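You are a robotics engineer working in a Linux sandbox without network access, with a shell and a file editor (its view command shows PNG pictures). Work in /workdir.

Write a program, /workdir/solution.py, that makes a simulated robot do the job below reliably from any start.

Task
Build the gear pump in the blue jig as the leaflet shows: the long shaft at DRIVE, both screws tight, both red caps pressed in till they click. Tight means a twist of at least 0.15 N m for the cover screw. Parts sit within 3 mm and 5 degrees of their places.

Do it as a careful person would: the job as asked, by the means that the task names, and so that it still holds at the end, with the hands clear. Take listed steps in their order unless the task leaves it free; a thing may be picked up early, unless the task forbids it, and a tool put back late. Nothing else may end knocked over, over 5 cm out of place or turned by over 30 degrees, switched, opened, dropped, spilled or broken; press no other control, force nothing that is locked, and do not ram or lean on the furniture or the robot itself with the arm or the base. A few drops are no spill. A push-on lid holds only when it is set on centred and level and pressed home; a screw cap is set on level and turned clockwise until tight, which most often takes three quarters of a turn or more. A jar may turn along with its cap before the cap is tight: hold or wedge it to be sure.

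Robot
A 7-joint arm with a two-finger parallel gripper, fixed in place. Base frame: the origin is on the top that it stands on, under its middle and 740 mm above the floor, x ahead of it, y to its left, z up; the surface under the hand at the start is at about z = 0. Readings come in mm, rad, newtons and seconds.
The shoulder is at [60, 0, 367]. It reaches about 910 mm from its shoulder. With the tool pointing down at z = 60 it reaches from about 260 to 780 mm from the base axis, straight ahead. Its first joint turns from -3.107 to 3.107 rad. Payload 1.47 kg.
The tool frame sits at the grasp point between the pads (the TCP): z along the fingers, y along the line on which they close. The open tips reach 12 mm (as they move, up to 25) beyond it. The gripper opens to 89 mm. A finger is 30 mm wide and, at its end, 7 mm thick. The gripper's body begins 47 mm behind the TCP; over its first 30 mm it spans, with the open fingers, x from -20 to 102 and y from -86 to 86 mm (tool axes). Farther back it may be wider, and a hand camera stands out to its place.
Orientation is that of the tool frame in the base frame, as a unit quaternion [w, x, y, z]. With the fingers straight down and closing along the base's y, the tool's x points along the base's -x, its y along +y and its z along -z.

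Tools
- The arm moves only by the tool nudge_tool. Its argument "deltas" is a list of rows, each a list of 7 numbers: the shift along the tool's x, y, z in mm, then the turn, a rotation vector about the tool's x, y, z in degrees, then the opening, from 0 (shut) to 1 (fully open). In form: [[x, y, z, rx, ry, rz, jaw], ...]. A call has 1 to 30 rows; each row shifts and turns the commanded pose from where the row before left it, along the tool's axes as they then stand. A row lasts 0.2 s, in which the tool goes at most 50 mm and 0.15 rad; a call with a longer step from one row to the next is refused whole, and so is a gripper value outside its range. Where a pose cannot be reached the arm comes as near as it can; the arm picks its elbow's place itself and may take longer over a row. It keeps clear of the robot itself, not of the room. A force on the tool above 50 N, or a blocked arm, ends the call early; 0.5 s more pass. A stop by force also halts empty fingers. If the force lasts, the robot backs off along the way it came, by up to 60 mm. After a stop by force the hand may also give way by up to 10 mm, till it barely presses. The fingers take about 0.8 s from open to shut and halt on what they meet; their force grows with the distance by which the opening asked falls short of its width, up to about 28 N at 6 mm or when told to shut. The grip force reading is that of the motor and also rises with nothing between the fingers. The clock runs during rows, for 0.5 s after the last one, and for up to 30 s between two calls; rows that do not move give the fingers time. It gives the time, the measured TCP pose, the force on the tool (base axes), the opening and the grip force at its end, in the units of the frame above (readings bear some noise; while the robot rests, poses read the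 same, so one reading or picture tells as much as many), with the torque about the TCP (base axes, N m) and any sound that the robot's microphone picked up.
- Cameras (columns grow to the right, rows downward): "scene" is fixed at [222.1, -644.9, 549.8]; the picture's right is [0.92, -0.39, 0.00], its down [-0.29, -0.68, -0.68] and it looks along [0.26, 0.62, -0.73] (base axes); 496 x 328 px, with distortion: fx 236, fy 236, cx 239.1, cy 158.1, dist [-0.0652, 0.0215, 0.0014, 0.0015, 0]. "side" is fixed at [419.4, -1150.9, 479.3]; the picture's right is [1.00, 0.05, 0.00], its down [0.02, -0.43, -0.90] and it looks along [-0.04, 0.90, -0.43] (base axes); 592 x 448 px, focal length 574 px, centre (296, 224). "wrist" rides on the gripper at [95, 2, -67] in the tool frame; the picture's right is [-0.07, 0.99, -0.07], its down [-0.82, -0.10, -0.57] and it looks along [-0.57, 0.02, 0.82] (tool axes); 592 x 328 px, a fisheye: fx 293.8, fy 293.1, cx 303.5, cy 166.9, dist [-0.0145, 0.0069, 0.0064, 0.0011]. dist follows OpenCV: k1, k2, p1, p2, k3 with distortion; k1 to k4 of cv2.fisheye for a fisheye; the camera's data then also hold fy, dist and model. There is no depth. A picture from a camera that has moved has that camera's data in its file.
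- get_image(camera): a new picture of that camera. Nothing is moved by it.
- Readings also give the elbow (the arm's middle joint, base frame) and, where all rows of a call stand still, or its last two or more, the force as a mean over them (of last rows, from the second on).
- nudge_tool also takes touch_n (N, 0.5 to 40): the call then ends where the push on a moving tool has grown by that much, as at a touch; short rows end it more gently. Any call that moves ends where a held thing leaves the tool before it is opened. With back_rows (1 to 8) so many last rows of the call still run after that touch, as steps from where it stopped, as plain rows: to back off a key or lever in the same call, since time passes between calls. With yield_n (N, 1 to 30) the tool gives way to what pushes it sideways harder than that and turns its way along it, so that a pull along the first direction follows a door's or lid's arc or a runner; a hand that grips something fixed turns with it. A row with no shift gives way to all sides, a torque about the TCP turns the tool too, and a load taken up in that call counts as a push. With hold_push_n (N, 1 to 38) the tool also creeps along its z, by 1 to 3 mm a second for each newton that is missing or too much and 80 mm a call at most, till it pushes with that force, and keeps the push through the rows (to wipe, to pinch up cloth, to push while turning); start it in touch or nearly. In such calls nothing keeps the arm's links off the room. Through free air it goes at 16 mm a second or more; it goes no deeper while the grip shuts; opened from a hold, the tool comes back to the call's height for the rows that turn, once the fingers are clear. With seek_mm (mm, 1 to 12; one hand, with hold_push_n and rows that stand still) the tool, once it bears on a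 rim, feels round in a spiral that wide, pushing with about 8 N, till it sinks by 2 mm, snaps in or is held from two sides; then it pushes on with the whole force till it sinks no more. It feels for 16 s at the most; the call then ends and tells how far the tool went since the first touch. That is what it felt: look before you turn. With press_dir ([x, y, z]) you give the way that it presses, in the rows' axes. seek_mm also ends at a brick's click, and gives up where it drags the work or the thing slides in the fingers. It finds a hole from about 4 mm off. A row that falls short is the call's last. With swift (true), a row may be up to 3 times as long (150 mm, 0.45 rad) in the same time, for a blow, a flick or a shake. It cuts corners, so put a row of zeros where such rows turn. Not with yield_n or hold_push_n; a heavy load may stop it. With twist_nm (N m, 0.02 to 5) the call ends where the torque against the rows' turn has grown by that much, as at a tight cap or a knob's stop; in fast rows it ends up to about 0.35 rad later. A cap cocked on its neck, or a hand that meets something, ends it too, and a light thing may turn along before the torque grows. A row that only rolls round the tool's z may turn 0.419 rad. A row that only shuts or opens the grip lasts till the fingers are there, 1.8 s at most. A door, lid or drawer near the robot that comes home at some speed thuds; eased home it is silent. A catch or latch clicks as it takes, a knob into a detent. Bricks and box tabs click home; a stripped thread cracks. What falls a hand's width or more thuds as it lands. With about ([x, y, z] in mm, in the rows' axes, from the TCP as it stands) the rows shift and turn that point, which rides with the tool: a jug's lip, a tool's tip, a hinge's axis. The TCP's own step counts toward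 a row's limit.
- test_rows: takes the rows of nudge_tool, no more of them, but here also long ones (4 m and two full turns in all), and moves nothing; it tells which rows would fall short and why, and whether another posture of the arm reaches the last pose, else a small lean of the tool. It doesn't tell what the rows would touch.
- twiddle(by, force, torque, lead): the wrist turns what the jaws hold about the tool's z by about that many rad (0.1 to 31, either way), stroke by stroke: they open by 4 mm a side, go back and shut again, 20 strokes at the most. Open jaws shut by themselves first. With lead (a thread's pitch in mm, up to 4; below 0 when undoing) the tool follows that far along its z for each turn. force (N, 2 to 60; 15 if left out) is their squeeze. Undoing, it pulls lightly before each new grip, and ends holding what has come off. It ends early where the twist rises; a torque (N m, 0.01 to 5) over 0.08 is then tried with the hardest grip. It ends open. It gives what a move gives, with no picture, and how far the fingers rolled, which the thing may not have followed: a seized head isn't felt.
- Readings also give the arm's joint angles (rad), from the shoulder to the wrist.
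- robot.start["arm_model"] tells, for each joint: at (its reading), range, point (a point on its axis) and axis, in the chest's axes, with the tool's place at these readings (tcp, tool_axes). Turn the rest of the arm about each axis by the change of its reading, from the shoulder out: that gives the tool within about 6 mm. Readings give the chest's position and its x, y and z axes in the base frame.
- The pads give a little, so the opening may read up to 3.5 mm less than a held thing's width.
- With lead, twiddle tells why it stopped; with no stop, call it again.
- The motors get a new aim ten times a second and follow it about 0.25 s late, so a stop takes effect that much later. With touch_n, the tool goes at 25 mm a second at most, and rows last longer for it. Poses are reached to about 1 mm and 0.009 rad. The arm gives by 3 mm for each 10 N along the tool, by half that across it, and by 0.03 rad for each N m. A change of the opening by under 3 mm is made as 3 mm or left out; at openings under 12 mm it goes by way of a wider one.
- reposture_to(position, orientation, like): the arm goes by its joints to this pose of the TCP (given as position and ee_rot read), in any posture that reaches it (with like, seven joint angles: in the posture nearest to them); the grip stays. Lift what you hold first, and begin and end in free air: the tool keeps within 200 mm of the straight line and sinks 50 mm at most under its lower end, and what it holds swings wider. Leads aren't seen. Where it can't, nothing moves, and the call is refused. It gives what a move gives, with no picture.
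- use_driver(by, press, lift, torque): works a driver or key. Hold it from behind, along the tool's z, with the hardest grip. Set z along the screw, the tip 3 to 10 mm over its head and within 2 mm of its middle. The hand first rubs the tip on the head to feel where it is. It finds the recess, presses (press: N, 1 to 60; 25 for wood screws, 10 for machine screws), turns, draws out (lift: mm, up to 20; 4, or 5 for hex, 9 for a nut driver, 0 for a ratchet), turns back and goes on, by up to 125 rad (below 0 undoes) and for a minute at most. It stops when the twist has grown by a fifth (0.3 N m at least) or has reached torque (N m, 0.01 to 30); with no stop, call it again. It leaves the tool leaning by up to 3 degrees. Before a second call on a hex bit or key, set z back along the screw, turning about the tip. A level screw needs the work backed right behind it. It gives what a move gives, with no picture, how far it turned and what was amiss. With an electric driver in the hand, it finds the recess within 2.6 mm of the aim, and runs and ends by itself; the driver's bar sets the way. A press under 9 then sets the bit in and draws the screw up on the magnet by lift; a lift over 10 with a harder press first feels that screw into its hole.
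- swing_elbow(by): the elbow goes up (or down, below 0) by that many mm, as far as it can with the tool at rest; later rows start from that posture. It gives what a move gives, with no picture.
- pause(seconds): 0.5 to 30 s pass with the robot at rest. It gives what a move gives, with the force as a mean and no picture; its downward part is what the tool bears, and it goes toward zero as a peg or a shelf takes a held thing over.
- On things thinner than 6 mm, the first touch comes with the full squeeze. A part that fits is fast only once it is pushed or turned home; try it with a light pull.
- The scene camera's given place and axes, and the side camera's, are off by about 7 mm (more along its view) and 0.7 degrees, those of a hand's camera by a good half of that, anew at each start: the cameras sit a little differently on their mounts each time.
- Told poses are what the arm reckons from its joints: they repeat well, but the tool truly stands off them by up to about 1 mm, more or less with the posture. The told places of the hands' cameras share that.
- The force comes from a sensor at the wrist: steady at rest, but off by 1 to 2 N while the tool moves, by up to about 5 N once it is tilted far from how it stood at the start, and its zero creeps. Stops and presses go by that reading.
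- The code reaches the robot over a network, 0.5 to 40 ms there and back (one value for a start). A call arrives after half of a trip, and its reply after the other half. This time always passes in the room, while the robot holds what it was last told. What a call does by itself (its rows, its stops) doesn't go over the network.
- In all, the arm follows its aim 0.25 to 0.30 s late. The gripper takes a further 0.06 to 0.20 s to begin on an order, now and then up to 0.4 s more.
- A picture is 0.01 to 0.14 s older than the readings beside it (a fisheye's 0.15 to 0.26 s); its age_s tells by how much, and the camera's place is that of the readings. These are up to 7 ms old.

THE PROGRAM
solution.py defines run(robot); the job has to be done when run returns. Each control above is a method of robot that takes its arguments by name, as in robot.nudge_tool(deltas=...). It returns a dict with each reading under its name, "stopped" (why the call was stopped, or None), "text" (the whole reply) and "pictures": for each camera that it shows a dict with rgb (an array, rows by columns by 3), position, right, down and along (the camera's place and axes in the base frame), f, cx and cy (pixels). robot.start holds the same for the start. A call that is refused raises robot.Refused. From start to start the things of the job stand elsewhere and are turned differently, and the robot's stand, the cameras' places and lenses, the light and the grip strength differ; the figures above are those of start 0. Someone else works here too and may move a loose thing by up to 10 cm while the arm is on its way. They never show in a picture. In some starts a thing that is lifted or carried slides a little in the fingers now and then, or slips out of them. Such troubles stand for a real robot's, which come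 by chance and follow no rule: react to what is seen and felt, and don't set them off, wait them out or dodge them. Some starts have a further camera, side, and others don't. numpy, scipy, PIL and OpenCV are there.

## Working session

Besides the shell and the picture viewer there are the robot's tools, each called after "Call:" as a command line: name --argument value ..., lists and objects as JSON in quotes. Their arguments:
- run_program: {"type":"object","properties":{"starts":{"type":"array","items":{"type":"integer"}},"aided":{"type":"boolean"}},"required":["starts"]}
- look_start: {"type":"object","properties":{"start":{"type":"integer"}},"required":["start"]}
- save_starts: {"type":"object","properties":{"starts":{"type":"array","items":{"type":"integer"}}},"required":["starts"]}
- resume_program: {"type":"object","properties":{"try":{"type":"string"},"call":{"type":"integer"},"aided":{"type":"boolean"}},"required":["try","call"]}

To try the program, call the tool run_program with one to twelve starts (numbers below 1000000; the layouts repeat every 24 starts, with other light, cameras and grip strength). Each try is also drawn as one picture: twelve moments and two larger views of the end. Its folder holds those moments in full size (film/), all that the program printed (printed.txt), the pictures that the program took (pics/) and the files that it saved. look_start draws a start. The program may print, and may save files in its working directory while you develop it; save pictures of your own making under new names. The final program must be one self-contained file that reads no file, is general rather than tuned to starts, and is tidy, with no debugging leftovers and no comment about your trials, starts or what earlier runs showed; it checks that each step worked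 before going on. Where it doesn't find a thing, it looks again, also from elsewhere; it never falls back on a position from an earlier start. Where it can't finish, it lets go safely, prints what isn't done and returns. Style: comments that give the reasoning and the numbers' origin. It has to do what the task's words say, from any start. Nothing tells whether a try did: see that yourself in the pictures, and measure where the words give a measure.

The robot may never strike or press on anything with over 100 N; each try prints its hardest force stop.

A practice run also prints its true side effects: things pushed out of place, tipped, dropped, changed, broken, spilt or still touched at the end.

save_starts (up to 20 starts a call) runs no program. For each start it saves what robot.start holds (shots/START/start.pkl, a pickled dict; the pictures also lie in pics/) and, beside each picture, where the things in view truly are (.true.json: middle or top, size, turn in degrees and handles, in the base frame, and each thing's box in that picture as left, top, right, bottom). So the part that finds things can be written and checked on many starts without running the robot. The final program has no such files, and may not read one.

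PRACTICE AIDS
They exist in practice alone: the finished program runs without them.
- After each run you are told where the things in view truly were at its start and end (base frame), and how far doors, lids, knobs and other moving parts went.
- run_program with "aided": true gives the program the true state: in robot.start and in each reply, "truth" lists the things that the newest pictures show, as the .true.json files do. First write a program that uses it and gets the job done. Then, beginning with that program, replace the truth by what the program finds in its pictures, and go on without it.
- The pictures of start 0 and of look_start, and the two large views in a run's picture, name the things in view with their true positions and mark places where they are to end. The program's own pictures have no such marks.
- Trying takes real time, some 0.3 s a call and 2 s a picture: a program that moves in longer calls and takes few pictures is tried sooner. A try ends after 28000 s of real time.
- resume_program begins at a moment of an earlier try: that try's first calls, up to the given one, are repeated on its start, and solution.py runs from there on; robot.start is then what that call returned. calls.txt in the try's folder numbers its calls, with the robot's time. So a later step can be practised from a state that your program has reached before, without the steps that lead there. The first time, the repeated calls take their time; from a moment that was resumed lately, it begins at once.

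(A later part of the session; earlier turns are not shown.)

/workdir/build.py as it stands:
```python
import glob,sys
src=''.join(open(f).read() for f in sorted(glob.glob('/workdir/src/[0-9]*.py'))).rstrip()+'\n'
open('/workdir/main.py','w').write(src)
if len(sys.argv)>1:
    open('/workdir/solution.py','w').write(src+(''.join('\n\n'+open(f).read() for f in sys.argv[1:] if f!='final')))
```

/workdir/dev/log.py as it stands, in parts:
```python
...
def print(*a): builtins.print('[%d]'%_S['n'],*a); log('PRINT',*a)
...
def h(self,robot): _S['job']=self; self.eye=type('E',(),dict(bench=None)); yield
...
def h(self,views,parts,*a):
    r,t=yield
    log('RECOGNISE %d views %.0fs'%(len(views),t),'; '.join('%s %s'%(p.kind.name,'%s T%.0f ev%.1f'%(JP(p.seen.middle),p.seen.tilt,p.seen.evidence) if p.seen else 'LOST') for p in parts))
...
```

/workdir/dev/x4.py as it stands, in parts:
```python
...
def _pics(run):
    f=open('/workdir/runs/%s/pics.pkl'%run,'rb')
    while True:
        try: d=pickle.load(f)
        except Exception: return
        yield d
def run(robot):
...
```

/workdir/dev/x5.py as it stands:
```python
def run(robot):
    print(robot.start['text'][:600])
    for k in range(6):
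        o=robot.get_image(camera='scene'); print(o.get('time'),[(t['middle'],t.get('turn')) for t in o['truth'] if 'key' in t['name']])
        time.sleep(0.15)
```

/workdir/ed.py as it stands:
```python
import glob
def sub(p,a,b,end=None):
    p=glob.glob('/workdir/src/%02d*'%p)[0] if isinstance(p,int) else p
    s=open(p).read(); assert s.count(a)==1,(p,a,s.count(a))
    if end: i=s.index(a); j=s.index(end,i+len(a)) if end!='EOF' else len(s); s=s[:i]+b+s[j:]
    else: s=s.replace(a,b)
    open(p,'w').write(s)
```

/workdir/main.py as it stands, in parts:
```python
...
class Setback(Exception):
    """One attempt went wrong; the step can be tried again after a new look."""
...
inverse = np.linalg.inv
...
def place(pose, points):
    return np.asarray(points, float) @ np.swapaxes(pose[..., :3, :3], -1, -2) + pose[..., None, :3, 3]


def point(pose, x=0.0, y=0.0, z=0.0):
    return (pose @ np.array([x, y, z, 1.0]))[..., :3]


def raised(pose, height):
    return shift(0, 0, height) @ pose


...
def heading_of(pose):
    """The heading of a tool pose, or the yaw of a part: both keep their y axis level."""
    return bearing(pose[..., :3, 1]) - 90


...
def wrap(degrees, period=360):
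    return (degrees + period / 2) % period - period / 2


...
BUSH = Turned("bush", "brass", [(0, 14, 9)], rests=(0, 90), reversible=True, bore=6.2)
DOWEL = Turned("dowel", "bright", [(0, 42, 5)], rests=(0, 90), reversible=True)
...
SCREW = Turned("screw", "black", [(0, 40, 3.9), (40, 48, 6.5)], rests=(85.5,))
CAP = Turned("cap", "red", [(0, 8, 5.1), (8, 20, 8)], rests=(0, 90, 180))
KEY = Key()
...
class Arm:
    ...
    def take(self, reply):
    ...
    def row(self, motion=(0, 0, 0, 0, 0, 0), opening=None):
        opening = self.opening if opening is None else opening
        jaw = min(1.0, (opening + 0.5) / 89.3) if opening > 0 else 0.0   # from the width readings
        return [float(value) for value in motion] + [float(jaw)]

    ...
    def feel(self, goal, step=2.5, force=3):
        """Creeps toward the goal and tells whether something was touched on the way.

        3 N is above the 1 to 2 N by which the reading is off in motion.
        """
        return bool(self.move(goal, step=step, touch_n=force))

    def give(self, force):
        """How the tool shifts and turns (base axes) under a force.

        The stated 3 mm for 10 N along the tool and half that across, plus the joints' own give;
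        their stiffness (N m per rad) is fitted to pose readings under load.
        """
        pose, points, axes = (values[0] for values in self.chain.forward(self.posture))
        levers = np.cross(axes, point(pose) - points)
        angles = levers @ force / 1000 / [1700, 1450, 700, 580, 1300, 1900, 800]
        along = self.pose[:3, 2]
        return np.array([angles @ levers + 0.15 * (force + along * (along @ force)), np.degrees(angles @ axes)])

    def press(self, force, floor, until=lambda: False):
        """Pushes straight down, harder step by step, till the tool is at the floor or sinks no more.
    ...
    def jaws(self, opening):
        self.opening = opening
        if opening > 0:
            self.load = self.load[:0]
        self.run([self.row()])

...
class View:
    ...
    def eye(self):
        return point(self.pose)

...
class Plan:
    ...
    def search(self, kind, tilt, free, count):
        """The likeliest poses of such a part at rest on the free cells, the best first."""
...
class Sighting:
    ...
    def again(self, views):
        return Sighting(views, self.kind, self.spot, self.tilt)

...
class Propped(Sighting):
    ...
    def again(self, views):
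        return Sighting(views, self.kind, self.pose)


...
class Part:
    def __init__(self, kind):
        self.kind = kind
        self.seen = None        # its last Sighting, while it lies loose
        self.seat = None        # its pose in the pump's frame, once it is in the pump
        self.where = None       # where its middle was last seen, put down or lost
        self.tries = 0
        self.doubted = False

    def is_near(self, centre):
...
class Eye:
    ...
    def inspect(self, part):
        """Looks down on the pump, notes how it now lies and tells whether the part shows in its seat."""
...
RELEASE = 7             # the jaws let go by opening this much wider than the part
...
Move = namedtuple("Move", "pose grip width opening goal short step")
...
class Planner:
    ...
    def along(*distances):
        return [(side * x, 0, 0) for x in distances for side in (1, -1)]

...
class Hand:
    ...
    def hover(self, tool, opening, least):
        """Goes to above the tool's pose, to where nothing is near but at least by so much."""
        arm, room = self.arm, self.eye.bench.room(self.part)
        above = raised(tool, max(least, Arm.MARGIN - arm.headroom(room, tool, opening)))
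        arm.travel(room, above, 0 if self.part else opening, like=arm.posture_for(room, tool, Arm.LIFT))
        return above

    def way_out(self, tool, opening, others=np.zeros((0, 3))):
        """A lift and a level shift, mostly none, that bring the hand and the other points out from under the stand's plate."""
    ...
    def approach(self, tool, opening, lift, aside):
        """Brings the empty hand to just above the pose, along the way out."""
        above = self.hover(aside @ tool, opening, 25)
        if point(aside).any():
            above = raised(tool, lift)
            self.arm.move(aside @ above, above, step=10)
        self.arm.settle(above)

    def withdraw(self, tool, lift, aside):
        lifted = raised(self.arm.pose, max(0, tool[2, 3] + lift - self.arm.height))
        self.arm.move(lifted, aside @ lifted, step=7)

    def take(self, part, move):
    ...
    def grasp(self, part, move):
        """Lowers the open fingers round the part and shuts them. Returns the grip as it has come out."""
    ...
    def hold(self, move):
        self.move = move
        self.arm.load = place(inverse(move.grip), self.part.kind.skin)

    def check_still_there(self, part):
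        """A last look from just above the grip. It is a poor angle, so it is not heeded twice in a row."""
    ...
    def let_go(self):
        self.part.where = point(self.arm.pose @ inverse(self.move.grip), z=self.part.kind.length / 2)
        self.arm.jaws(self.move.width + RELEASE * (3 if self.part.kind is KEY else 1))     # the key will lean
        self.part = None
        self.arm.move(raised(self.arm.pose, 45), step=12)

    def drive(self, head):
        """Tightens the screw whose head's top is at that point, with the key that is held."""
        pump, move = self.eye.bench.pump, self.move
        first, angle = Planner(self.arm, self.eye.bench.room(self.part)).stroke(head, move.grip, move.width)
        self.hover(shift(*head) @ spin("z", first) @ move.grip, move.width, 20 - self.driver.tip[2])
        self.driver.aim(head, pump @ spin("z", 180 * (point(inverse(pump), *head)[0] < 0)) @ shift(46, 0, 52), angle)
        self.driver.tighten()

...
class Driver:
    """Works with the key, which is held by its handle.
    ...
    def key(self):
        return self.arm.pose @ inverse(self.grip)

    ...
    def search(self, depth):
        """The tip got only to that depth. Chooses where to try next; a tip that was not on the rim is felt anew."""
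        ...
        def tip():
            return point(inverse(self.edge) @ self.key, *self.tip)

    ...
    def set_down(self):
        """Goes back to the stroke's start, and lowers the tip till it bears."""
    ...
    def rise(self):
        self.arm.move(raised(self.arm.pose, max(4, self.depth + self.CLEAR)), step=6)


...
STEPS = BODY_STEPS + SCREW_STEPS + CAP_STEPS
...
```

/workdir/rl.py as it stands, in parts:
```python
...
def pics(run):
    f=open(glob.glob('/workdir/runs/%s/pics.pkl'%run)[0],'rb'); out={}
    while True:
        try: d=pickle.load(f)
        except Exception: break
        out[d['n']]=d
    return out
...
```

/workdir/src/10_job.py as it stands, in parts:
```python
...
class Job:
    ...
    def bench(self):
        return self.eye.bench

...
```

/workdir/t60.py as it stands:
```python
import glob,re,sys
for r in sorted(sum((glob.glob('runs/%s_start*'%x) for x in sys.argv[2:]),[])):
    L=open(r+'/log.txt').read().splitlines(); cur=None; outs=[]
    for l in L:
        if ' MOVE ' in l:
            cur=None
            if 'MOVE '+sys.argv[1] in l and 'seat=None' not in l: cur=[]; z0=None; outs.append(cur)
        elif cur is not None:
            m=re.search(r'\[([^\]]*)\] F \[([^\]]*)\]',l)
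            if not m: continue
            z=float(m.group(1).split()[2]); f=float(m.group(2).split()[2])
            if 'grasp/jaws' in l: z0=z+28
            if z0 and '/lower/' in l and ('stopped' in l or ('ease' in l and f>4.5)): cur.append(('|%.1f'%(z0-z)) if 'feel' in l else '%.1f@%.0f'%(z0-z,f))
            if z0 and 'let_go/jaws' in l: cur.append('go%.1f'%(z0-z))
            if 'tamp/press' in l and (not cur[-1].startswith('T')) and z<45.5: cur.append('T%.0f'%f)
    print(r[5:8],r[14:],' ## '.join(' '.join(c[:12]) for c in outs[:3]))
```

```bash
cd /workdir && W=160 ./lg 046_start70 708 730 | sed 's/tighten_screws\///; s/T [-0-9. ]* w/w/;s/drive\/tighten\///' | cut -c1-125; python3 - <<'EOF'
from rl import *
for r in sorted(glob.glob('runs/04[46]_start*')):
    D=pics(r[5:]); out=[]
    for n,d in D.items():
        b=d['bench']
        if b and b['parts'][-1][1]:
            y=round(wrap(heading_of(inverse(b['jig'])@b['parts'][-1][1][0])-90,180))
            if not out or abs(out[-1]-y)>2: out.append(y)
    print(r[-2:],out,end='; ')
EOF
```

```text
 708 1074.5 set_down/settle [32.5 -16.6 188.7] F [-0.2 -0.1 -1.] w 18.1 
 709 1076.5 set_down/feel [32.3 -16.4 174.3] F [0. 0.5 -0.2] w 18.1 stopped in row 8: the force on the tool chang
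 710 1079.3 turn [32.6 -15.9 174.1] F [0.6 -0.2 3.5] w 18.1 
 710 1079.3 TURN 60 yaw -60 depth 4.8 twist -0.01 F [0.6 -0.2 3.5] tip [-0.6 0.1] head [32.6 -16.5 62.] 
 711 1082.2 turn [32.6 -16. 173.9] F [1.2 -1.1 3.1] w 18.1 
 711 1082.2 TURN 60 yaw -120 depth 4.8 twist -0.01 F [1.2 -1.1 3.1] tip [-0.5 0.1] head [32.6 -16.5 61.8] 
 712 1084.9 turn [33.4 -16.3 173.5] F [-1. 0.2 4.9] w 18.1 
 712 1084.9 TURN 60 yaw -180 depth 5.0 twist -0.01 F [-1. 0.2 4.9] tip [-0.5 0.1] head [32.6 -16.5 61.6] 
 713 1087.7 turn [32.8 -16. 173.3] F [-0.5 -0.2 2.5] w 18.1 
 713 1087.7 TURN 60 yaw -240 depth 5.0 twist 0.01 F [-0.5 -0.2 2.5] tip [-0.5 0.1] head [32.6 -16.5 61.4] 
 714 1088.9 lift_off [32.9 -16.9 179.2] F [-0.4 0. -1.1] w 18.1 
 715 1090.0 lift_off/rise [32.9 -16.8 186.8] F [-0.3 -0.2 -1.1] w 18.1 
 716 1096.6 set_down/swing [32. -16.3 187.1] F [-0.2 -0.4 -0.7] w 18.1 
 717 1097.7 set_down/swing [31.8 -16.4 187.4] F [-0.2 -0.5 -0.9] w 18.1 
 718 1098.7 set_down/settle [32.8 -16. 187.] F [-0.1 -0.4 -0.8] w 18.1 
 719 1099.7 set_down/settle [32.7 -16. 187.9] F [0. -0.4 -0.9] w 18.1 
 720 1101.2 set_down/feel [32.6 -16.6 179.9] F [-0.3 -0.1 -0.1] w 18.1 stopped in row 5: the force on the tool c
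 721 1104.0 turn [32.3 -17.5 179.4] F [1.1 -0.3 2.2] w 18.1 
 721 1104.0 TURN 60 yaw -60 depth -1.1 twist 0.02 F [1.1 -0.3 2.2] tip [-0.5 0.1] head [32.6 -16.5 61.4] 
 722 1105.2 lift_off [31. -17. 184.4] F [-0.1 -0.4 -1.] w 18.1 
 723 1106.1 lift_off/rise [31.5 -17.1 188.6] F [-0.3 -0.4 -0.9] w 18.1 
 724 1109.3 search/feel_tip/swing [33.2 -16.1 188.1] F [0. -0.4 -0.8] w 18.1 
 725 1110.4 search/feel_tip [33.4 -3.5 189.3] F [-5. -3.5 2.3] w 18.5 
 726 1111.4 search/feel_tip/feel [33.5 -3.2 189.2] F [-2.3 -1.5 0.5] w 18.9 stopped in row 2: the force on the t
 727 1113.2 search/feel_tip [63.3 2. 197.5] F [-0.2 -0.2 -0.9] w 18.9 
 728 1114.9 search/feel_tip/feel [63.3 -0.5 185.7] F [-0.3 -0.4 -0.7] w 18.9 
 729 1116.3 search/feel_tip [63.4 -0.3 185.6] F [-0.4 -0.4 -1.] w 18.9 
 730 1117.6 search/feel_tip [61. 0.1 185.3] F [-0.2 -0.4 -1.1] w 18.9 
48 [0]; 50 [0]; 52 [0]; 53 [0]; 54 [0]; 55 [0]; 56 [0]; 57 [0]; 58 [0]; 59 [0]; 60 [0]; 62 [0]; 63 [0]; 64 [0]; 65 [0]; 66 [0]; 67 [0]; 68 [0]; 69 [0]; 70 [0, -42]; 
```

```bash
cd /workdir && cat dev/x4.py; W=150 ./ev 046_start64 130 260 | head -24; grep PIC runs/046_start64/log.txt | awk '$1>130&&$1<240{printf "%s:%s ",$1,$3}' | sed 's/fit\///g'
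```

```text
import glob
def _pics(run):
    f=open('/workdir/runs/%s/pics.pkl'%run,'rb')
    while True:
        try: d=pickle.load(f)
        except Exception: return
        yield d
def run(robot):
    p=np.array(robot.start['position'])
    best=min(((np.linalg.norm(point(d['T'])-p),r,d['n']) for r in open('/workdir/dev/cands.txt').read().split() for d in _pics(r)))
    print('resume',best); d=next(d for d in _pics(best[1]) if d['n']==best[2]); _S['n']=d['n']
    spy=Spy(robot); spy.start=pickle.load(open('/workdir/runs/%s/start.pkl'%best[1],'rb')); pickle.dump(spy.start,open('start.pkl','wb'))
    job=Job(spy); a=job.arm; a.take(robot.start); a.opening=a.width if a.width>1 else 0
    b=d['bench']; B=job.eye.bench=Bench(b['jig'],b['leaflet']); B.pump=b['pump']; job.eye.mount=d['mount']
    job.eye.shut_view=View(dict(d['P'],rgb=cv2.imdecode(d['P']['png'],1)),d['mount'],(d['T'],d['w']))
    for p,(n,s,seat) in zip(B.parts,b['parts']):
        p.seat=seat
        if s:
            p.seen=Sighting.__new__(Sighting); p.seen.kind=p.kind; p.seen.pose,p.seen.spot,p.seen.tilt,p.seen.floor=s; p.where=p.seen.middle
        if seat is not None:
            step=min((s for s in STEPS if s.kind is p.kind),key=lambda s:np.linalg.norm(point(seat)-s.seat)); job.placed[step]=p
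            if p.kind is not SCREW: job.done.add(step)
    old=job.fit; had=set(job.placed)
    job.fit=lambda step: None if step in had else old(step)
    job.eye.set_up=lambda: None
    _S['cap']=robot.start['time']+CAP_S
    if ONLY_KEY: had|=set(CAP_STEPS)
    try:
        try: job.build(); print('built')
        except CannotFinish as e: print('STOP',e)
        job.retire()
    except Exception: print(''.join(l for l in traceback.format_exc().splitlines(True) if '^^' not in l and '~~' not in l)[-700:])
ONLY_KEY=True; CAP_S=150
 139 219.8 PUMP True [0.1 -0.4 -0.3 0.] slid [0.3 -0.4] q 0.85
 157 243.1 PRINT bush: it has keeled over between the fingers
 171 263.0 RECOGNISE 2 views 1s bush [3.2 130.1 -3.] T0 ev6.6
 171 263.0 MOVE bush 0s seat=(-12.5, 0, 4) pick h-164 l0 place h171 l0 w18.0 open28.0 short8.5 [-0. 0. 18.] [-12.4 -0.4 4.]
 182 277.3 PUMP True [0.1 0.2 -0.3 -0.] slid [0.3 0.2] q 0.82
 202 303.0 LOWERED bush calls 20 off [-2.7 0.3 -0.1 0.3 -0.2 -0.1]
 214 318.1 TAMP bush 11.4
 217 320.8 PUMP True [-0.6 0.3 -1.1 0.3] slid [-0.5 0.3] q 0.83
 217 320.8 PRINT bush: it is not in its seat (felt +11.4 mm off its height)
 224 328.2 RECOGNISE 2 views 0s bush LOST
 240 346.9 RECOGNISE 6 views 0s bush LOST
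 240 346.9 RECOGNISE 6 views 0s bush LOST
 240 346.9 RECOGNISE 6 views 0s bush LOST
 240 346.9 RECOGNISE 6 views 0s bush LOST
 240 346.9 RECOGNISE 6 views 0s bush LOST
 240 346.9 RECOGNISE 6 views 0s bush LOST
 240 346.9 RECOGNISE 6 views 1s bush [-16. 1.2 25.] T0 ev3.1
 248 356.8 RECOGNISE 2 views 0s bush [-16.1 1.5 25.] T-0 ev3.1
 248 356.8 MOVE bush 0s seat=(-12.5, 0, 4) pick h-132 l-0 place h-131 l0 w18.0 open28.0 short8.5 [-0. -0. 18.] [-13.1 0.3 4.]
 258 369.8 PRINT bush: the jaws shut to 0.0 mm instead of 18.0
132:advance/take/check_still_there/picture 139:advance/insert/picture 167:find/close_views/visit/picture 171:find/close_views/visit/picture 175:advance/take/check_still_there/picture 182:advance/insert/picture 217:secure/inspect/look/visit/picture 220:find/close_views/visit/picture 224:find/close_views/visit/picture 228:find/search_near/sweep/visit/picture 232:find/search_near/sweep/visit/picture 236:find/search_near/sweep/visit/picture 
```

```bash
cd /workdir && cat > e1.py <<'EOF'
from ed import sub
# press: once the part has come free, feel on down
sub(3,'''            sunk = before - self.height
            if self.stopped:
                break
''','''            sunk = before - self.height
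            if self.stopped:
                break
            if sunk > 2 and self.force[2] < 1 and self.height > floor:      # it has come free, so the next stop is felt for
                self.feel(raised(start, floor - 1.5 - start[2, 3]), step=3)
''')
# hand
sub(9,'''    def take(self, part, move):
''','''    def take(self, part, move):
        tool = move.pose @ move.grip
        depth = part.seen.floor - move.pose[2, 3]       # in its hole, if it stands in one
        lift, aside = self.way_out(tool, move.opening, place(move.pose, part.kind.skin))
        self.approach(tool, move.opening, lift, aside)
        try:
            if depth < 0:
                self.check_still_there(part)
            grip = self.grasp(part, move)
            self.part, part.seen = part, None
            self.driver = Driver(self.arm, grip) if part.kind is KEY and depth > 0 else None
            self.hold(move._replace(grip=grip))
        finally:
            self.withdraw(tool, max(lift, depth + 8), aside)

    def take_back(self, part):
        """Draws a part that sits askew out of the pump again, with the hand as it was when it let go."""
        arm, move = self.arm, part.release
        tool = move.pose @ move.grip
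        self.approach(tool, move.opening, 25, np.eye(4))
        try:
            self.grasp(part, move)
            # A slab weighs up to 5 N and any other part under 2. More than that is the pump coming along.
            if arm.feel(raised(tool, 6), step=1, force=8 if isinstance(part.kind, Slab) else 4):
                arm.move(tool, step=2)
                arm.jaws(move.opening)
                raise Setback("it is stuck")
            self.part, self.driver = part, None
            self.hold(move)
        finally:
            self.withdraw(tool, max(25, move.step.mouth - move.step.seat[2] + 8), np.eye(4))

''',"    def grasp(")
sub(9,"            if width < 1:\n","            if width < 1 and part.seen:\n")
sub(9,"(point(arm.pose) - point(aim @ grip))[:2]) > 4:","(point(arm.pose) - point(aim @ grip))[:2]) > (2.8 if step.kind is BUSH else 4):")
sub(9,'''    def let_go(self):
''','''    def let_go(self):
        arm, part, move = self.arm, self.part, self.move
        part.release = move._replace(pose=arm.pose @ inverse(move.grip), opening=move.width + RELEASE)
        part.where = point(part.release.pose, z=part.kind.length / 2)
        arm.jaws(move.width + RELEASE * (3 if part.kind is KEY else 1))     # the key will lean
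        self.part = None
        arm.move(raised(arm.pose, 45), step=12)

''',"    def drive(")
sub(6,'''        self.tries = 0
''','''        self.release = None     # the move with which it could be taken as it was let go
        self.tries = 0
''')
sub(9,'''        """Back into its holder, with the hand as it was when it took the key."""
        move = self.move
        self.hover(move.pose @ move.grip,''','''        move = self.move
        self.hover(move.goal @ move.grip,''')
sub(9,'''        """Puts the key into a plain hole of that depth."""
''','''        """Puts the key into a plain hole of that depth."""
        arm = self.arm
        while True:
            self.set_down()
            if self.depth > 5:
                # With the handle brought over the hole, the key swings back upright about its tip.
                self.tip[1] = 0
                arm.move(self.tool(self.yaw, -self.depth), step=3)
                arm.feel(self.tool(self.yaw, -depth - 1), step=4, force=4)
                arm.press(8, self.tool(self.yaw, 3 - depth)[2, 3])
            reached = self.depth
            if reached > depth / 2:
                return
            self.rise()
            self.search(reached)

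''',"    def search(")
sub(9,'''        arm, middle = self.arm, self.first - self.angle / 2
''','''        arm, middle = self.arm, self.first - self.angle / 2
        arm.move(raised(arm.pose, 14))      # it may have sunk by that much
''')
sub(9,'''        if not arm.feel(tool(-12, -5), step=3):''','''        if not arm.feel(tool(-12, min(0, self.tip[2]) - 5), step=3):''')
# job
sub(10,"18, 0, 14, 2.5, (x, 0, 18), 42)","18, 0, 14, 4.3, (x, 0, 18), 42)")
sub(10,'''            costs = np.where(np.abs(wrap(yaws - 90, 180)) < 25, np.abs(wrap(yaws - 90, 180)) / 10, 10)
''','''            costs = np.abs(wrap(yaws - 90, 180)) / 4 + np.abs(wrap(yaws - 90)) / 30
''')
sub(10,'''        there = -2.5 < proud < step.mouth - step.seat[2] - 1
''','''        there = self.eye.inspect(part) and -2.5 < proud < step.mouth - step.seat[2] - 1
        high = proud > 1.8 + step.proud * (step.kind is SCREW)
        self.tamps[step] += high
        # What is still high after the third pressing sits askew, as does what is high and cannot be made out.
        if not there or (high and self.tamps[step] % 3 == 0):
            if high and self.tamps[step] < 10:
                self.hand.take_back(part)
            part.seat, part.where = None, point(self.bench.pump, *step.spot)
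            del self.placed[step]
            raise Setback(f"it is not in its seat (felt {proud:+.1f} mm off its height)")
        if high:
            raise Setback(f"it stands {proud:.1f} mm proud")
''',"        if step.kind is CAP and step not")
sub(10,'''        self.clicked = set()
''','''        self.tamps = defaultdict(int)       # how often it was found too high
        self.clicked = set()
''')
EOF
PYTHONPATH=. python3 e1.py; sed -n '/def secure/,/def tamp/p' src/10_job.py
```

```text
    def secure(self, step):
        """Presses the part home and makes sure that it is there. A screw only has to stand in its hole."""
        part = self.placed[step]
        proud = self.tamp(step)
        there = self.eye.inspect(part) and -2.5 < proud < step.mouth - step.seat[2] - 1
        high = proud > 1.8 + step.proud * (step.kind is SCREW)
        self.tamps[step] += high
        # What is still high after the third pressing sits askew, as does what is high and cannot be made out.
        if not there or (high and self.tamps[step] % 3 == 0):
            if high and self.tamps[step] < 10:
                self.hand.take_back(part)
            part.seat, part.where = None, point(self.bench.pump, *step.spot)
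            del self.placed[step]
            raise Setback(f"it is not in its seat (felt {proud:+.1f} mm off its height)")
        if high:
            raise Setback(f"it stands {proud:.1f} mm proud")
        if step.kind is CAP and step not in self.clicked and proud > 0.5:
            raise Setback("it has not clicked")
        if step.kind is not SCREW:
            self.done.add(step)
        return proud

    def tamp(self, step):
```

```bash
cd /workdir && cat > e1.py <<'EOF'
from ed import sub
sub(10,'''        if not there or (high and self.tamps[step] % 3 == 0):
            if high and self.tamps[step] < 10:
                self.hand.take_back(part)
''','''        askew = high and (not there or self.tamps[step] % 3 == 0)
        if (askew and self.hand.take_back(part)) or not there:
''')
sub(9,'''    def take_back(self, part):
''','''    def take_back(self, part):
        """Draws a part out of the pump again, with the hand as it was when it let go. Tells whether it came."""
        arm, move = self.arm, part.release
        tool = move.pose @ move.grip
        self.approach(tool, move.opening, 25, np.eye(4))
        try:
            self.grasp(part, move)
            # A slab weighs up to 5 N and any other part under 2. More than that is the pump coming along.
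            if arm.feel(raised(tool, 6), step=1, force=8 if isinstance(part.kind, Slab) else 4):
                arm.move(tool, step=2)
                arm.jaws(move.opening)
                raise Setback("it is stuck")
            self.part, self.driver = part, None
            self.hold(move)
        except Setback as trouble:
            print(f"taking the {part.kind.name} back: {trouble}")
        self.withdraw(tool, max(25, move.step.mouth - move.step.seat[2] + 8), np.eye(4))
        return self.part is part

''',"    def grasp(")
EOF
PYTHONPATH=. python3 e1.py; echo "046_start64 046_start65 046_start60" > dev/cands.txt; grep PIC runs/046_start64/log.txt | awk '$1>110&&$1<133{printf "%s:%s ",$1,$3}' | sed 's/fit\///g'; echo; W=100 ./ev 046_start65 100 260 | grep -E "MOVE|PRINT"; sed -i 's/CAP_S=150/CAP_S=130/' dev/x4.py; python3 build.py dev/log.py dev/x4.py; for k in "end plate" housing cover "drive gear" dowel; do grep -A12 "MOVE $k" runs/046_start63/log.txt | grep withdraw | head -1 | sed -E 's/.*F (\[[^]]*\]).*/\1/'; done
```

```text
120:secure/inspect/look/visit/picture 124:find/close_views/visit/picture 128:find/close_views/visit/picture 132:advance/take/check_still_there/picture 
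 128 192.2 MOVE bush 1s seat=(-12.5, 0, 4) pick h173 l-0 place h-177 l0 w18.0 open25.0 short8.5 [-0.
 170 247.0 MOVE bush 2s seat=(12.5, 0, 4) pick h-153 l-0 place h-177 l0 w18.0 open28.0 short8.5 [-0.
[ 0.3  0.3 -2.2]
[ 0.2 -0.4 -4.3]
[ 0.5 -0.5 -1.6]
[ 0.3 -0.6 -1.3]
[ 0.4 -0.2  0. ]
```

Call:
resume_program --try "046_start64" --call 123

```text
start 64: the program ran to its end; ended at 329 s after 101 calls; force stops 0; side effects: op dowel0 is still touched; picture: runs/047_start64/film.png
truly, at the start (base frame, mm): pump end plate middle [181.0, -130.0, 3.0], turned 151.0 degrees; pump housing middle [195.0, -326.0, 3.0], turned -36.0 degrees; drive gear middle [348.0, -554.0, 6.0], turned 138.0 degrees; idler gear middle [465.0, -519.0, 21.0], turned -40.0 degrees; pump cover middle [275.0, -399.0, 3.0], turned 71.0 degrees; bearing bush middle [313.0, -205.0, 1.0], turned -148.0 degrees; pump dowel middle [468.0, -404.0, 19.0], turned -40.0 degrees; bearing bush middle [306.0, -141.0, 1.0], turned 9.0 degrees; pump dowel middle [502.0, -432.0, 19.0], turned -40.0 degrees; cover screw middle [553.0, -423.0, -1.0], turned 44.0 degrees; cover screw middle [572.0, -567.0, -1.0], turned -74.0 degrees; port cap middle [559.0, -249.0, 2.0], turned 61.0 degrees; port cap middle [614.0, -287.0, 2.0], turned 137.0 degrees; leaflet middle [631.0, -100.0, 127.0], turned -35.0 degrees; yellow hex key middle [645.0, -428.0, 56.0], turned -40.0 degrees
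truly, at the end (base frame, mm): pump end plate middle [359.0, -287.0, 13.0], turned 140.0 degrees; pump housing middle [195.0, -326.0, 3.0], turned -36.0 degrees; drive gear middle [348.0, -554.0, 6.0], turned 138.0 degrees; idler gear middle [465.0, -519.0, 21.0], turned -40.0 degrees; pump cover middle [275.0, -399.0, 3.0], turned 71.0 degrees; bearing bush middle [369.0, -295.0, 15.0], turned -155.0 degrees; pump dowel middle [468.0, -404.0, 19.0], turned -40.0 degrees; bearing bush middle [349.0, -279.0, 15.0], turned -11.0 degrees; pump dowel middle [502.0, -432.0, 19.0], turned -40.0 degrees; cover screw middle [553.0, -423.0, -1.0], turned 44.0 degrees; cover screw middle [572.0, -567.0, -1.0], turned -74.0 degrees; port cap middle [559.0, -249.0, 2.0], turned 61.0 degrees; port cap middle [614.0, -287.0, 2.0], turned 137.0 degrees; yellow hex key middle [645.0, -428.0, 56.0], turned -40.0 degrees; leaflet middle [631.0, -100.0, 127.0], turned -35.0 degrees
[0] resume (np.float64(0.09999999999999432), '046_start64', 124)
[226] in had else old(step)
  File "solution.py", line 2484, in fit
    self.advance(self.eye.find(step.kind), step)
  File "solution.py", line 2492, in advance
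    self.hand.take(part, move)
  File "solution.py", line 2043, in take
    self.withdraw(tool, max(lift, depth + 8), aside)
  File "solution.py", line 2028, in withdraw
    self.arm.move(lifted, aside @ lifted, step=7)
  File "solution.py", line 586, in move
    return self.run(rows, **options)
  File "solution.py", line 561, in run
    self.take(self.robot.nudge_tool(deltas=rows[first:first + 30], **options))
  File "solution.py", line 2685, in call
    if _S['t']>_S.get('cap',3400): raise RuntimeError('time cap')
RuntimeError: time cap
```

```bash
cd /workdir && python3 t60.py bush 047; W=130 ./lg 047_start64 139 205 | grep -E "tamp/(feel|press)|TAMP|let_go/jaws" | sed 's/fit\/secure\///; s/T [-0-9. ]* w.*//'
```

```text
047 64 |1.3 1.3@8 1.4@13 go1.5 T29 ## |1.4 1.5@6 1.7@15 go1.8 T27
 150 235.9 fit/advance/insert/let_go/jaws [-12.5 0. 48.4] F [0.2 0.1 0.1] 
 153 240.5 tamp/feel [-12.1 0.2 54.4] F [0.3 0. 0.8] 
 154 241.7 tamp/press/ease [-12.3 0.1 54.3] F [1.1 -0.1 8.1] 
 155 242.8 tamp/press/ease [-12.3 -0.1 54.1] F [0.7 0.7 14.3] 
 156 244.1 tamp/press/ease [-12.7 0.5 51.6] F [0. -2.2 16.3] 
 157 245.2 tamp/press/ease [-12.5 0.4 51.3] F [0.6 -0.2 23.] 
 158 246.4 tamp/press/ease [-12.7 0.3 49.9] F [1.8 -0.4 26.2] 
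 159 247.6 tamp/press/ease [-12.6 0.5 46.8] F [0.7 -0.7 28.9] 
 160 248.8 tamp/press/ease [-12.7 0.5 43.3] F [2. -2.7 29.4] 
 161 250.0 tamp/press/ease [-12.6 0.2 42.] F [0.8 0.3 33.7] 
 162 251.2 tamp/press/ease [-12.8 -0. 42.2] F [-0.9 0.4 1.7] 
 163 252.2 TAMP bush -0.2
 196 293.2 fit/advance/insert/let_go/jaws [7. 1.3 48.] F [0.4 0.4 0.3] 
 199 298.1 tamp/feel [12.8 0. 54.2] F [-0.1 0.1 -0.2] 
 200 299.3 tamp/press/ease [12.6 0.1 54.] F [1.4 0.7 7.2] 
 201 300.4 tamp/press/ease [12.2 -0.1 52.1] F [1.3 -0.3 10.8] 
 202 301.6 tamp/press/ease [12.2 0. 52.] F [-0.6 -1. 18.3] 
 203 302.8 tamp/press/ease [12.1 -0.3 50.2] F [1. -1.1 22.8] 
 204 304.1 tamp/press/ease [12.2 0. 48.] F [0. -1.2 26.5] 
 205 305.2 tamp/press/ease [12.3 -0.3 45.] F [2.5 -1.5 27.] 
```

```bash
cd /workdir && python3 - <<'EOF'
s=open('dev/x4.py').read()
s=s.replace("    job.fit=lambda","""    st=STEPS[1]; had.discard(st); h=next(d for d in _pics(best[1]) if d['n']==182)['held'][1]; m=Move(*h[:-1],st)
    job.placed[st].release=m._replace(pose=raised(m.goal,m.short),opening=25)
    job.fit=lambda""").replace("CAP_S=130","CAP_S=110")
open('dev/x5.py','w').write(s)
EOF
python3 build.py dev/log.py dev/x5.py
```

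```text
(no output)
```

Call:
resume_program --try "046_start64" --call 216

```text
start 64: the program crashed; ended at 321 s after 0 calls; force stops 0; side effects: none; picture: runs/048_start64/film.png
truly, at the start (base frame, mm): pump end plate middle [181.0, -130.0, 3.0], turned 151.0 degrees; pump housing middle [195.0, -326.0, 3.0], turned -36.0 degrees; drive gear middle [348.0, -554.0, 6.0], turned 138.0 degrees; idler gear middle [465.0, -519.0, 21.0], turned -40.0 degrees; pump cover middle [275.0, -399.0, 3.0], turned 71.0 degrees; bearing bush middle [313.0, -205.0, 1.0], turned -148.0 degrees; pump dowel middle [468.0, -404.0, 19.0], turned -40.0 degrees; bearing bush middle [306.0, -141.0, 1.0], turned 9.0 degrees; pump dowel middle [502.0, -432.0, 19.0], turned -40.0 degrees; cover screw middle [553.0, -423.0, -1.0], turned 44.0 degrees; cover screw middle [572.0, -567.0, -1.0], turned -74.0 degrees; port cap middle [559.0, -249.0, 2.0], turned 61.0 degrees; port cap middle [614.0, -287.0, 2.0], turned 137.0 degrees; leaflet middle [631.0, -100.0, 127.0], turned -35.0 degrees; yellow hex key middle [645.0, -428.0, 56.0], turned -40.0 degrees
truly, at the end (base frame, mm): pump end plate middle [359.0, -287.0, 13.0], turned 140.0 degrees; pump housing middle [195.0, -326.0, 3.0], turned -36.0 degrees; drive gear middle [348.0, -554.0, 6.0], turned 138.0 degrees; idler gear middle [465.0, -519.0, 21.0], turned -40.0 degrees; pump cover middle [275.0, -399.0, 3.0], turned 71.0 degrees; bearing bush middle [349.0, -278.0, 18.0], turned -157.0 degrees; pump dowel middle [468.0, -404.0, 19.0], turned -40.0 degrees; bearing bush middle [306.0, -141.0, 1.0], turned 9.0 degrees; pump dowel middle [502.0, -432.0, 19.0], turned -40.0 degrees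; cover screw middle [553.0, -423.0, -1.0], turned 44.0 degrees; cover screw middle [572.0, -567.0, -1.0], turned -74.0 degrees; port cap middle [559.0, -249.0, 2.0], turned 61.0 degrees; port cap middle [614.0, -287.0, 2.0], turned 137.0 degrees; leaflet middle [631.0, -100.0, 127.0], turned -35.0 degrees; yellow hex key middle [645.0, -428.0, 56.0], turned -40.0 degrees
[0] resume (np.float64(2.0928449536456335), '046_start64', 120)
Traceback (most recent call last):
  File "solution.py", line 2771, in run
    job.placed[st].release=m._replace(pose=raised(m.goal,m.short),opening=25)
    ~~~~~~~~~~^^^^
KeyError: Step(kind=<<run_path>.Turned object at 0x7f9dc250c980>, seat=(-12.5, 0, 4), mouth=18, proud=0, push=14, slack=4.3, spot=(-12.5, 0, 18), tamp=42)
```

```bash
cd /workdir && W=150 ./ev 048_start64 | head -14;  W=150 ./lg 048_start64 218 300 | grep take_back | sed 's/fit\/secure\///; s/T [-0-9. ]* w/w/' | cut -c1-110
```

```text
 0 0.0 PRINT resume (np.float64(2.0928449536456335), '046_start64', 120)
```

```bash
cd /workdir && sed -i "s/    print('resume',best);/    best=(0,'046_start64',217); print('resume',best);/" dev/x5.py && python3 build.py dev/log.py dev/x5.py; sed -n 214,218p runs/046_start64/calls.txt | cut -c1-80
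```

```text
214 318.1 s nudge_tool
215 320.0 s nudge_tool
216 320.8 s nudge_tool
217 320.8 s get_image
218 323.5 s nudge_tool
```

Call:
resume_program --try "046_start64" --call 216

```text
start 64: the program ran to its end; ended at 432 s after 86 calls; force stops 0; side effects: none; picture: runs/049_start64/film.png
truly, at the start (base frame, mm): pump end plate middle [181.0, -130.0, 3.0], turned 151.0 degrees; pump housing middle [195.0, -326.0, 3.0], turned -36.0 degrees; drive gear middle [348.0, -554.0, 6.0], turned 138.0 degrees; idler gear middle [465.0, -519.0, 21.0], turned -40.0 degrees; pump cover middle [275.0, -399.0, 3.0], turned 71.0 degrees; bearing bush middle [313.0, -205.0, 1.0], turned -148.0 degrees; pump dowel middle [468.0, -404.0, 19.0], turned -40.0 degrees; bearing bush middle [306.0, -141.0, 1.0], turned 9.0 degrees; pump dowel middle [502.0, -432.0, 19.0], turned -40.0 degrees; cover screw middle [553.0, -423.0, -1.0], turned 44.0 degrees; cover screw middle [572.0, -567.0, -1.0], turned -74.0 degrees; port cap middle [559.0, -249.0, 2.0], turned 61.0 degrees; port cap middle [614.0, -287.0, 2.0], turned 137.0 degrees; leaflet middle [631.0, -100.0, 127.0], turned -35.0 degrees; yellow hex key middle [645.0, -428.0, 56.0], turned -40.0 degrees
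truly, at the end (base frame, mm): pump end plate middle [359.0, -287.0, 13.0], turned 140.0 degrees; pump housing middle [195.0, -326.0, 3.0], turned -36.0 degrees; drive gear middle [348.0, -554.0, 6.0], turned 138.0 degrees; idler gear middle [465.0, -519.0, 21.0], turned -40.0 degrees; pump cover middle [275.0, -399.0, 3.0], turned 71.0 degrees; bearing bush middle [349.0, -279.0, 15.0], turned -157.0 degrees; pump dowel middle [323.0, -278.0, 35.0], turned -46.0 degrees; bearing bush middle [369.0, -295.0, 15.0], turned -10.0 degrees; pump dowel middle [502.0, -432.0, 19.0], turned -40.0 degrees; cover screw middle [553.0, -423.0, -1.0], turned 44.0 degrees; cover screw middle [572.0, -567.0, -1.0], turned -74.0 degrees; port cap middle [559.0, -249.0, 2.0], turned 61.0 degrees; port cap middle [614.0, -287.0, 2.0], turned 137.0 degrees; leaflet middle [631.0, -100.0, 127.0], turned -35.0 degrees; yellow hex key middle [645.0, -428.0, 56.0], turned -40.0 degrees
[0] resume (0, '046_start64', 217)
[304] da>
    job.fit=lambda step: None if step in had else old(step)
  File "solution.py", line 2484, in fit
    self.advance(self.eye.find(step.kind), step)
  File "solution.py", line 2495, in advance
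    seat = self.hand.insert()
  File "solution.py", line 2151, in insert
    self.let_go()
  File "solution.py", line 2197, in let_go
    arm.move(raised(arm.pose, 45), step=12)
  File "solution.py", line 586, in move
    return self.run(rows, **options)
  File "solution.py", line 561, in run
    self.take(self.robot.nudge_tool(deltas=rows[first:first + 30], **options))
  File "solution.py", line 2685, in call
    if _S['t']>_S.get('cap',3400): raise RuntimeError('time cap')
RuntimeError: time cap
```

```bash
cd /workdir && W=150 ./ev 049_start64 | head -14;  W=150 ./lg 049_start64 218 300 | grep take_back | sed 's/fit\/secure\///; s/T [-0-9. ]* w/w/' | cut -c1-110
```

```text
 0 0.0 PRINT resume (0, '046_start64', 217)
 226 333.3 TAMP bush -0.3
 229 336.0 PUMP True [-0.9 0.4 -1. 0.2] slid [-0.8 0.4] q 0.86
 237 347.7 RECOGNISE 2 views 0s bush [-135.1 78.2 -3.] T-0 ev7.2
 237 347.7 MOVE bush 1s seat=(12.5, 0, 4) pick h-171 l-0 place h171 l0 w18.0 open28.0 short8.5 [-0. 0. 18.] [11.6 0.5 4.]
 248 363.3 PUMP True [-0.2 0.5 -0. -0.6] slid [-0.2 0.5] q 0.86
 256 373.1 LOWERED bush calls 8 off [-0.5 -0.5 -4. -0.1 -0. -0.2]
 270 391.1 TAMP bush -0.3
 273 393.8 PUMP True [-0.6 0.3 -0.8 0.1] slid [-0.6 0.3] q 0.84
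 281 402.7 RECOGNISE 2 views 0s dowel [158.4 -19.7 15.] T-0 ev2.9; dowel [202.9 -19.7 15.] T0 ev2.7
 281 402.7 MOVE dowel 1s seat=(-33, -16, 4) pick h178 l-0 place h172 l0 w10.0 open20.0 short-0.0 [-0. 0. 2.8] [-33.6 -15.8 4.]
 291 416.4 PUMP True [0.4 0.3 -0.5 -0.2] slid [0.6 0.2] q 0.88
 302 430.6 LOWERED dowel calls 11 off [-0.7 -0.1 -5.5 0.3 -0.4 -0.1]
 304 431.6 PRINT da>
```

```bash
cd /workdir && cat > e1.py <<'EOF'
from ed import sub
sub(10,'''        there = self.eye.inspect(part) and''','''        shows = self.eye.inspect(part)
        there = -2.5 < proud < step.mouth - step.seat[2] - 1
        high = proud > 1.8 + step.proud * (step.kind is SCREW)
        # A cocked part mostly slips home at a second pressing. If not, it is taken out again.
        part.pressed = there and high and not part.pressed
        if not part.pressed and ((high and self.hand.take_back(part)) or not (there and shows)):
''',"            part.seat, part.where = None, point(")
sub(10,'''        self.tamps = defaultdict(int)       # how often it was found too high
''','')
sub(6,"        self.doubted = False\n","        self.doubted = self.pressed = False\n")
sub(9,'''        try:
            self.grasp(part, move)
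            # A slab weighs''','''        idle = arm.steady_force()
        try:
            self.grasp(part, move)
            arm.move(raised(tool, 5), step=1.5)
            # Bushes and dowels weigh next to nothing, the end plate 2 N and the housing 4. More is the pump coming along.
            if (idle - arm.steady_force())[2] > (1.2 if part.kind in (BUSH, DOWEL) else 5.2):
                arm.move(tool, step=1.5)
''',"                arm.jaws(move.opening)\n                raise Setback(\"it is stuck\")")
sub(3,'''    def give(self, force):''','''    def steady_force(self):
        """The force at rest, which is steady to 0.3 N."""
        self.run(3 * [self.row()])
        return self.force

    def give(self, force):''')
s=open('dev/x4.py').read()
s=s.replace("    job.fit=lambda","""    ot=job.tamp; cnt=[0]
    def tamp(step):
        cnt[0]+=1
        return 12.3 if cnt[0]<=2 else ot(step._replace(tamp=22)) if cnt[0] in (3,4) else ot(step)
    job.tamp=tamp
    job.fit=lambda""").replace("CAP_S=130","CAP_S=200").replace("[-700:]","[-200:]")
open('dev/x5.py','w').write(s)
EOF
PYTHONPATH=. python3 e1.py; sed -i 's/\[-700:\]/[-200:]/' dev/x4.py; python3 build.py dev/log.py dev/x5.py
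```

```text
(no output)
```

Call:
resume_program --try "046_start64" --call 123

```text
start 64: the program ran to its end; ended at 298 s after 77 calls; force stops 0; side effects: none; picture: runs/050_start64/film.png
truly, at the start (base frame, mm): pump end plate middle [181.0, -130.0, 3.0], turned 151.0 degrees; pump housing middle [195.0, -326.0, 3.0], turned -36.0 degrees; drive gear middle [348.0, -554.0, 6.0], turned 138.0 degrees; idler gear middle [465.0, -519.0, 21.0], turned -40.0 degrees; pump cover middle [275.0, -399.0, 3.0], turned 71.0 degrees; bearing bush middle [313.0, -205.0, 1.0], turned -148.0 degrees; pump dowel middle [468.0, -404.0, 19.0], turned -40.0 degrees; bearing bush middle [306.0, -141.0, 1.0], turned 9.0 degrees; pump dowel middle [502.0, -432.0, 19.0], turned -40.0 degrees; cover screw middle [553.0, -423.0, -1.0], turned 44.0 degrees; cover screw middle [572.0, -567.0, -1.0], turned -74.0 degrees; port cap middle [559.0, -249.0, 2.0], turned 61.0 degrees; port cap middle [614.0, -287.0, 2.0], turned 137.0 degrees; leaflet middle [631.0, -100.0, 127.0], turned -35.0 degrees; yellow hex key middle [645.0, -428.0, 56.0], turned -40.0 degrees
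truly, at the end (base frame, mm): pump end plate middle [359.0, -287.0, 13.0], turned 140.0 degrees; pump housing middle [195.0, -326.0, 3.0], turned -36.0 degrees; drive gear middle [348.0, -554.0, 6.0], turned 138.0 degrees; idler gear middle [465.0, -519.0, 21.0], turned -40.0 degrees; pump cover middle [275.0, -399.0, 3.0], turned 71.0 degrees; bearing bush middle [313.0, -205.0, 1.0], turned -148.0 degrees; pump dowel middle [468.0, -404.0, 19.0], turned -40.0 degrees; bearing bush middle [350.0, -279.0, 27.0], turned 44.0 degrees; pump dowel middle [502.0, -432.0, 19.0], turned -40.0 degrees; cover screw middle [553.0, -423.0, -1.0], turned 44.0 degrees; cover screw middle [572.0, -567.0, -1.0], turned -74.0 degrees; port cap middle [559.0, -249.0, 2.0], turned 61.0 degrees; port cap middle [614.0, -287.0, 2.0], turned 137.0 degrees; leaflet middle [631.0, -100.0, 127.0], turned -35.0 degrees; yellow hex key middle [645.0, -428.0, 56.0], turned -40.0 degrees
[0] resume (np.float64(0.09999999999999432), '046_start64', 124)
[156] bush: it stands 12.3 mm proud
[166] bush: it is not in its seat (felt +12.3 mm off its height)
[201] step])).touch(point(bench.pump, *step.spot))
KeyError: Step(kind=<<run_path>.Turned object at 0x7fb820e78ad0>, seat=(-12.5, 0, 4), mouth=18, proud=0, push=14, slack=4.3, spot=(-12.5, 0, 18), tamp=22)
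```

```bash
cd /workdir && W=110 ./ev 050_start64 | grep -v PUMP | head -18;  W=150 ./lg 050_start64 118 300 | grep take_back | sed 's/fit\/secure\///; s/T [-0-9. ]* w/w/' | cut -c1-110
```

```text
 0 0.0 PRINT resume (np.float64(0.09999999999999432), '046_start64', 124)
 132 211.7 RECOGNISE 2 views 0s bush [-134.9 78.2 -3.] T-0 ev6.9
 132 211.7 MOVE bush 1s seat=(-12.5, 0, 4) pick h-169 l-0 place h171 l0 w18.0 open28.0 short8.5 [-0. 0. 18.] [
 150 236.2 LOWERED bush calls 7 off [0.9 -1.7 -4. -0.3 -0.3 -0.2]
 156 242.1 PRINT bush: it stands 12.3 mm proud
 166 255.4 PRINT bush: it is not in its seat (felt +12.3 mm off its height)
 180 272.3 RECOGNISE 2 views 0s bush [0.7 128.2 -3.] T-0 ev7.0
 180 272.3 MOVE bush 0s seat=(-12.5, 0, 4) pick h-113 l-0 place h-133 l0 w18.0 open28.0 short8.5 [-0. -0. 18.]
 199 295.8 LOWERED bush calls 8 off [0.4 0.1 -3.9 0. -0.1 -0.2]
 201 298.4 PRINT step])).touch(point(bench.pump, *step.spot))
 160 246.4 take_back/approach/hover/travel [-11.7 0.4 73.] F [-0.5 0.4 0.3] w 24.8 
 161 247.6 take_back/steady_force [-11.8 0.5 73.] F [-0.2 0.1 0.3] w 24.8 
 162 249.6 take_back/grasp/feel [-11.7 0. 47.7] F [0.1 0.3 0.4] w 24.8 
 163 250.8 take_back/grasp/jaws [-11.6 -0.1 47.7] F [0.1 0.3 0.2] w 17.9 
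 164 252.4 take_back [-11.7 0.3 52.6] F [0. 0.5 0.] w 17.9 
 165 253.6 take_back/steady_force [-11.7 0.4 52.5] F [-0.1 0.4 0.] w 17.9 
 166 255.4 take_back/withdraw [-12.4 -0.2 73.1] F [0.3 0.4 0.1] w 17.9 
```

```bash
cd /workdir && python3 build.py dev/log.py && ./par t19.py 0 7 12 17 22 23 && awk 'length>125{print FILENAME": "FNR": "length}' src/*.py
```

```text
0 7s 
12 14s screw T86[355  28] a9 RLS
22 8s cap T90[119   0] a-40 LPS
7 8s 
17 17s 
23 8s 
src/07_looking.py: 212: 133
src/09_hand.py: 36: 127
src/09_hand.py: 134: 127
```

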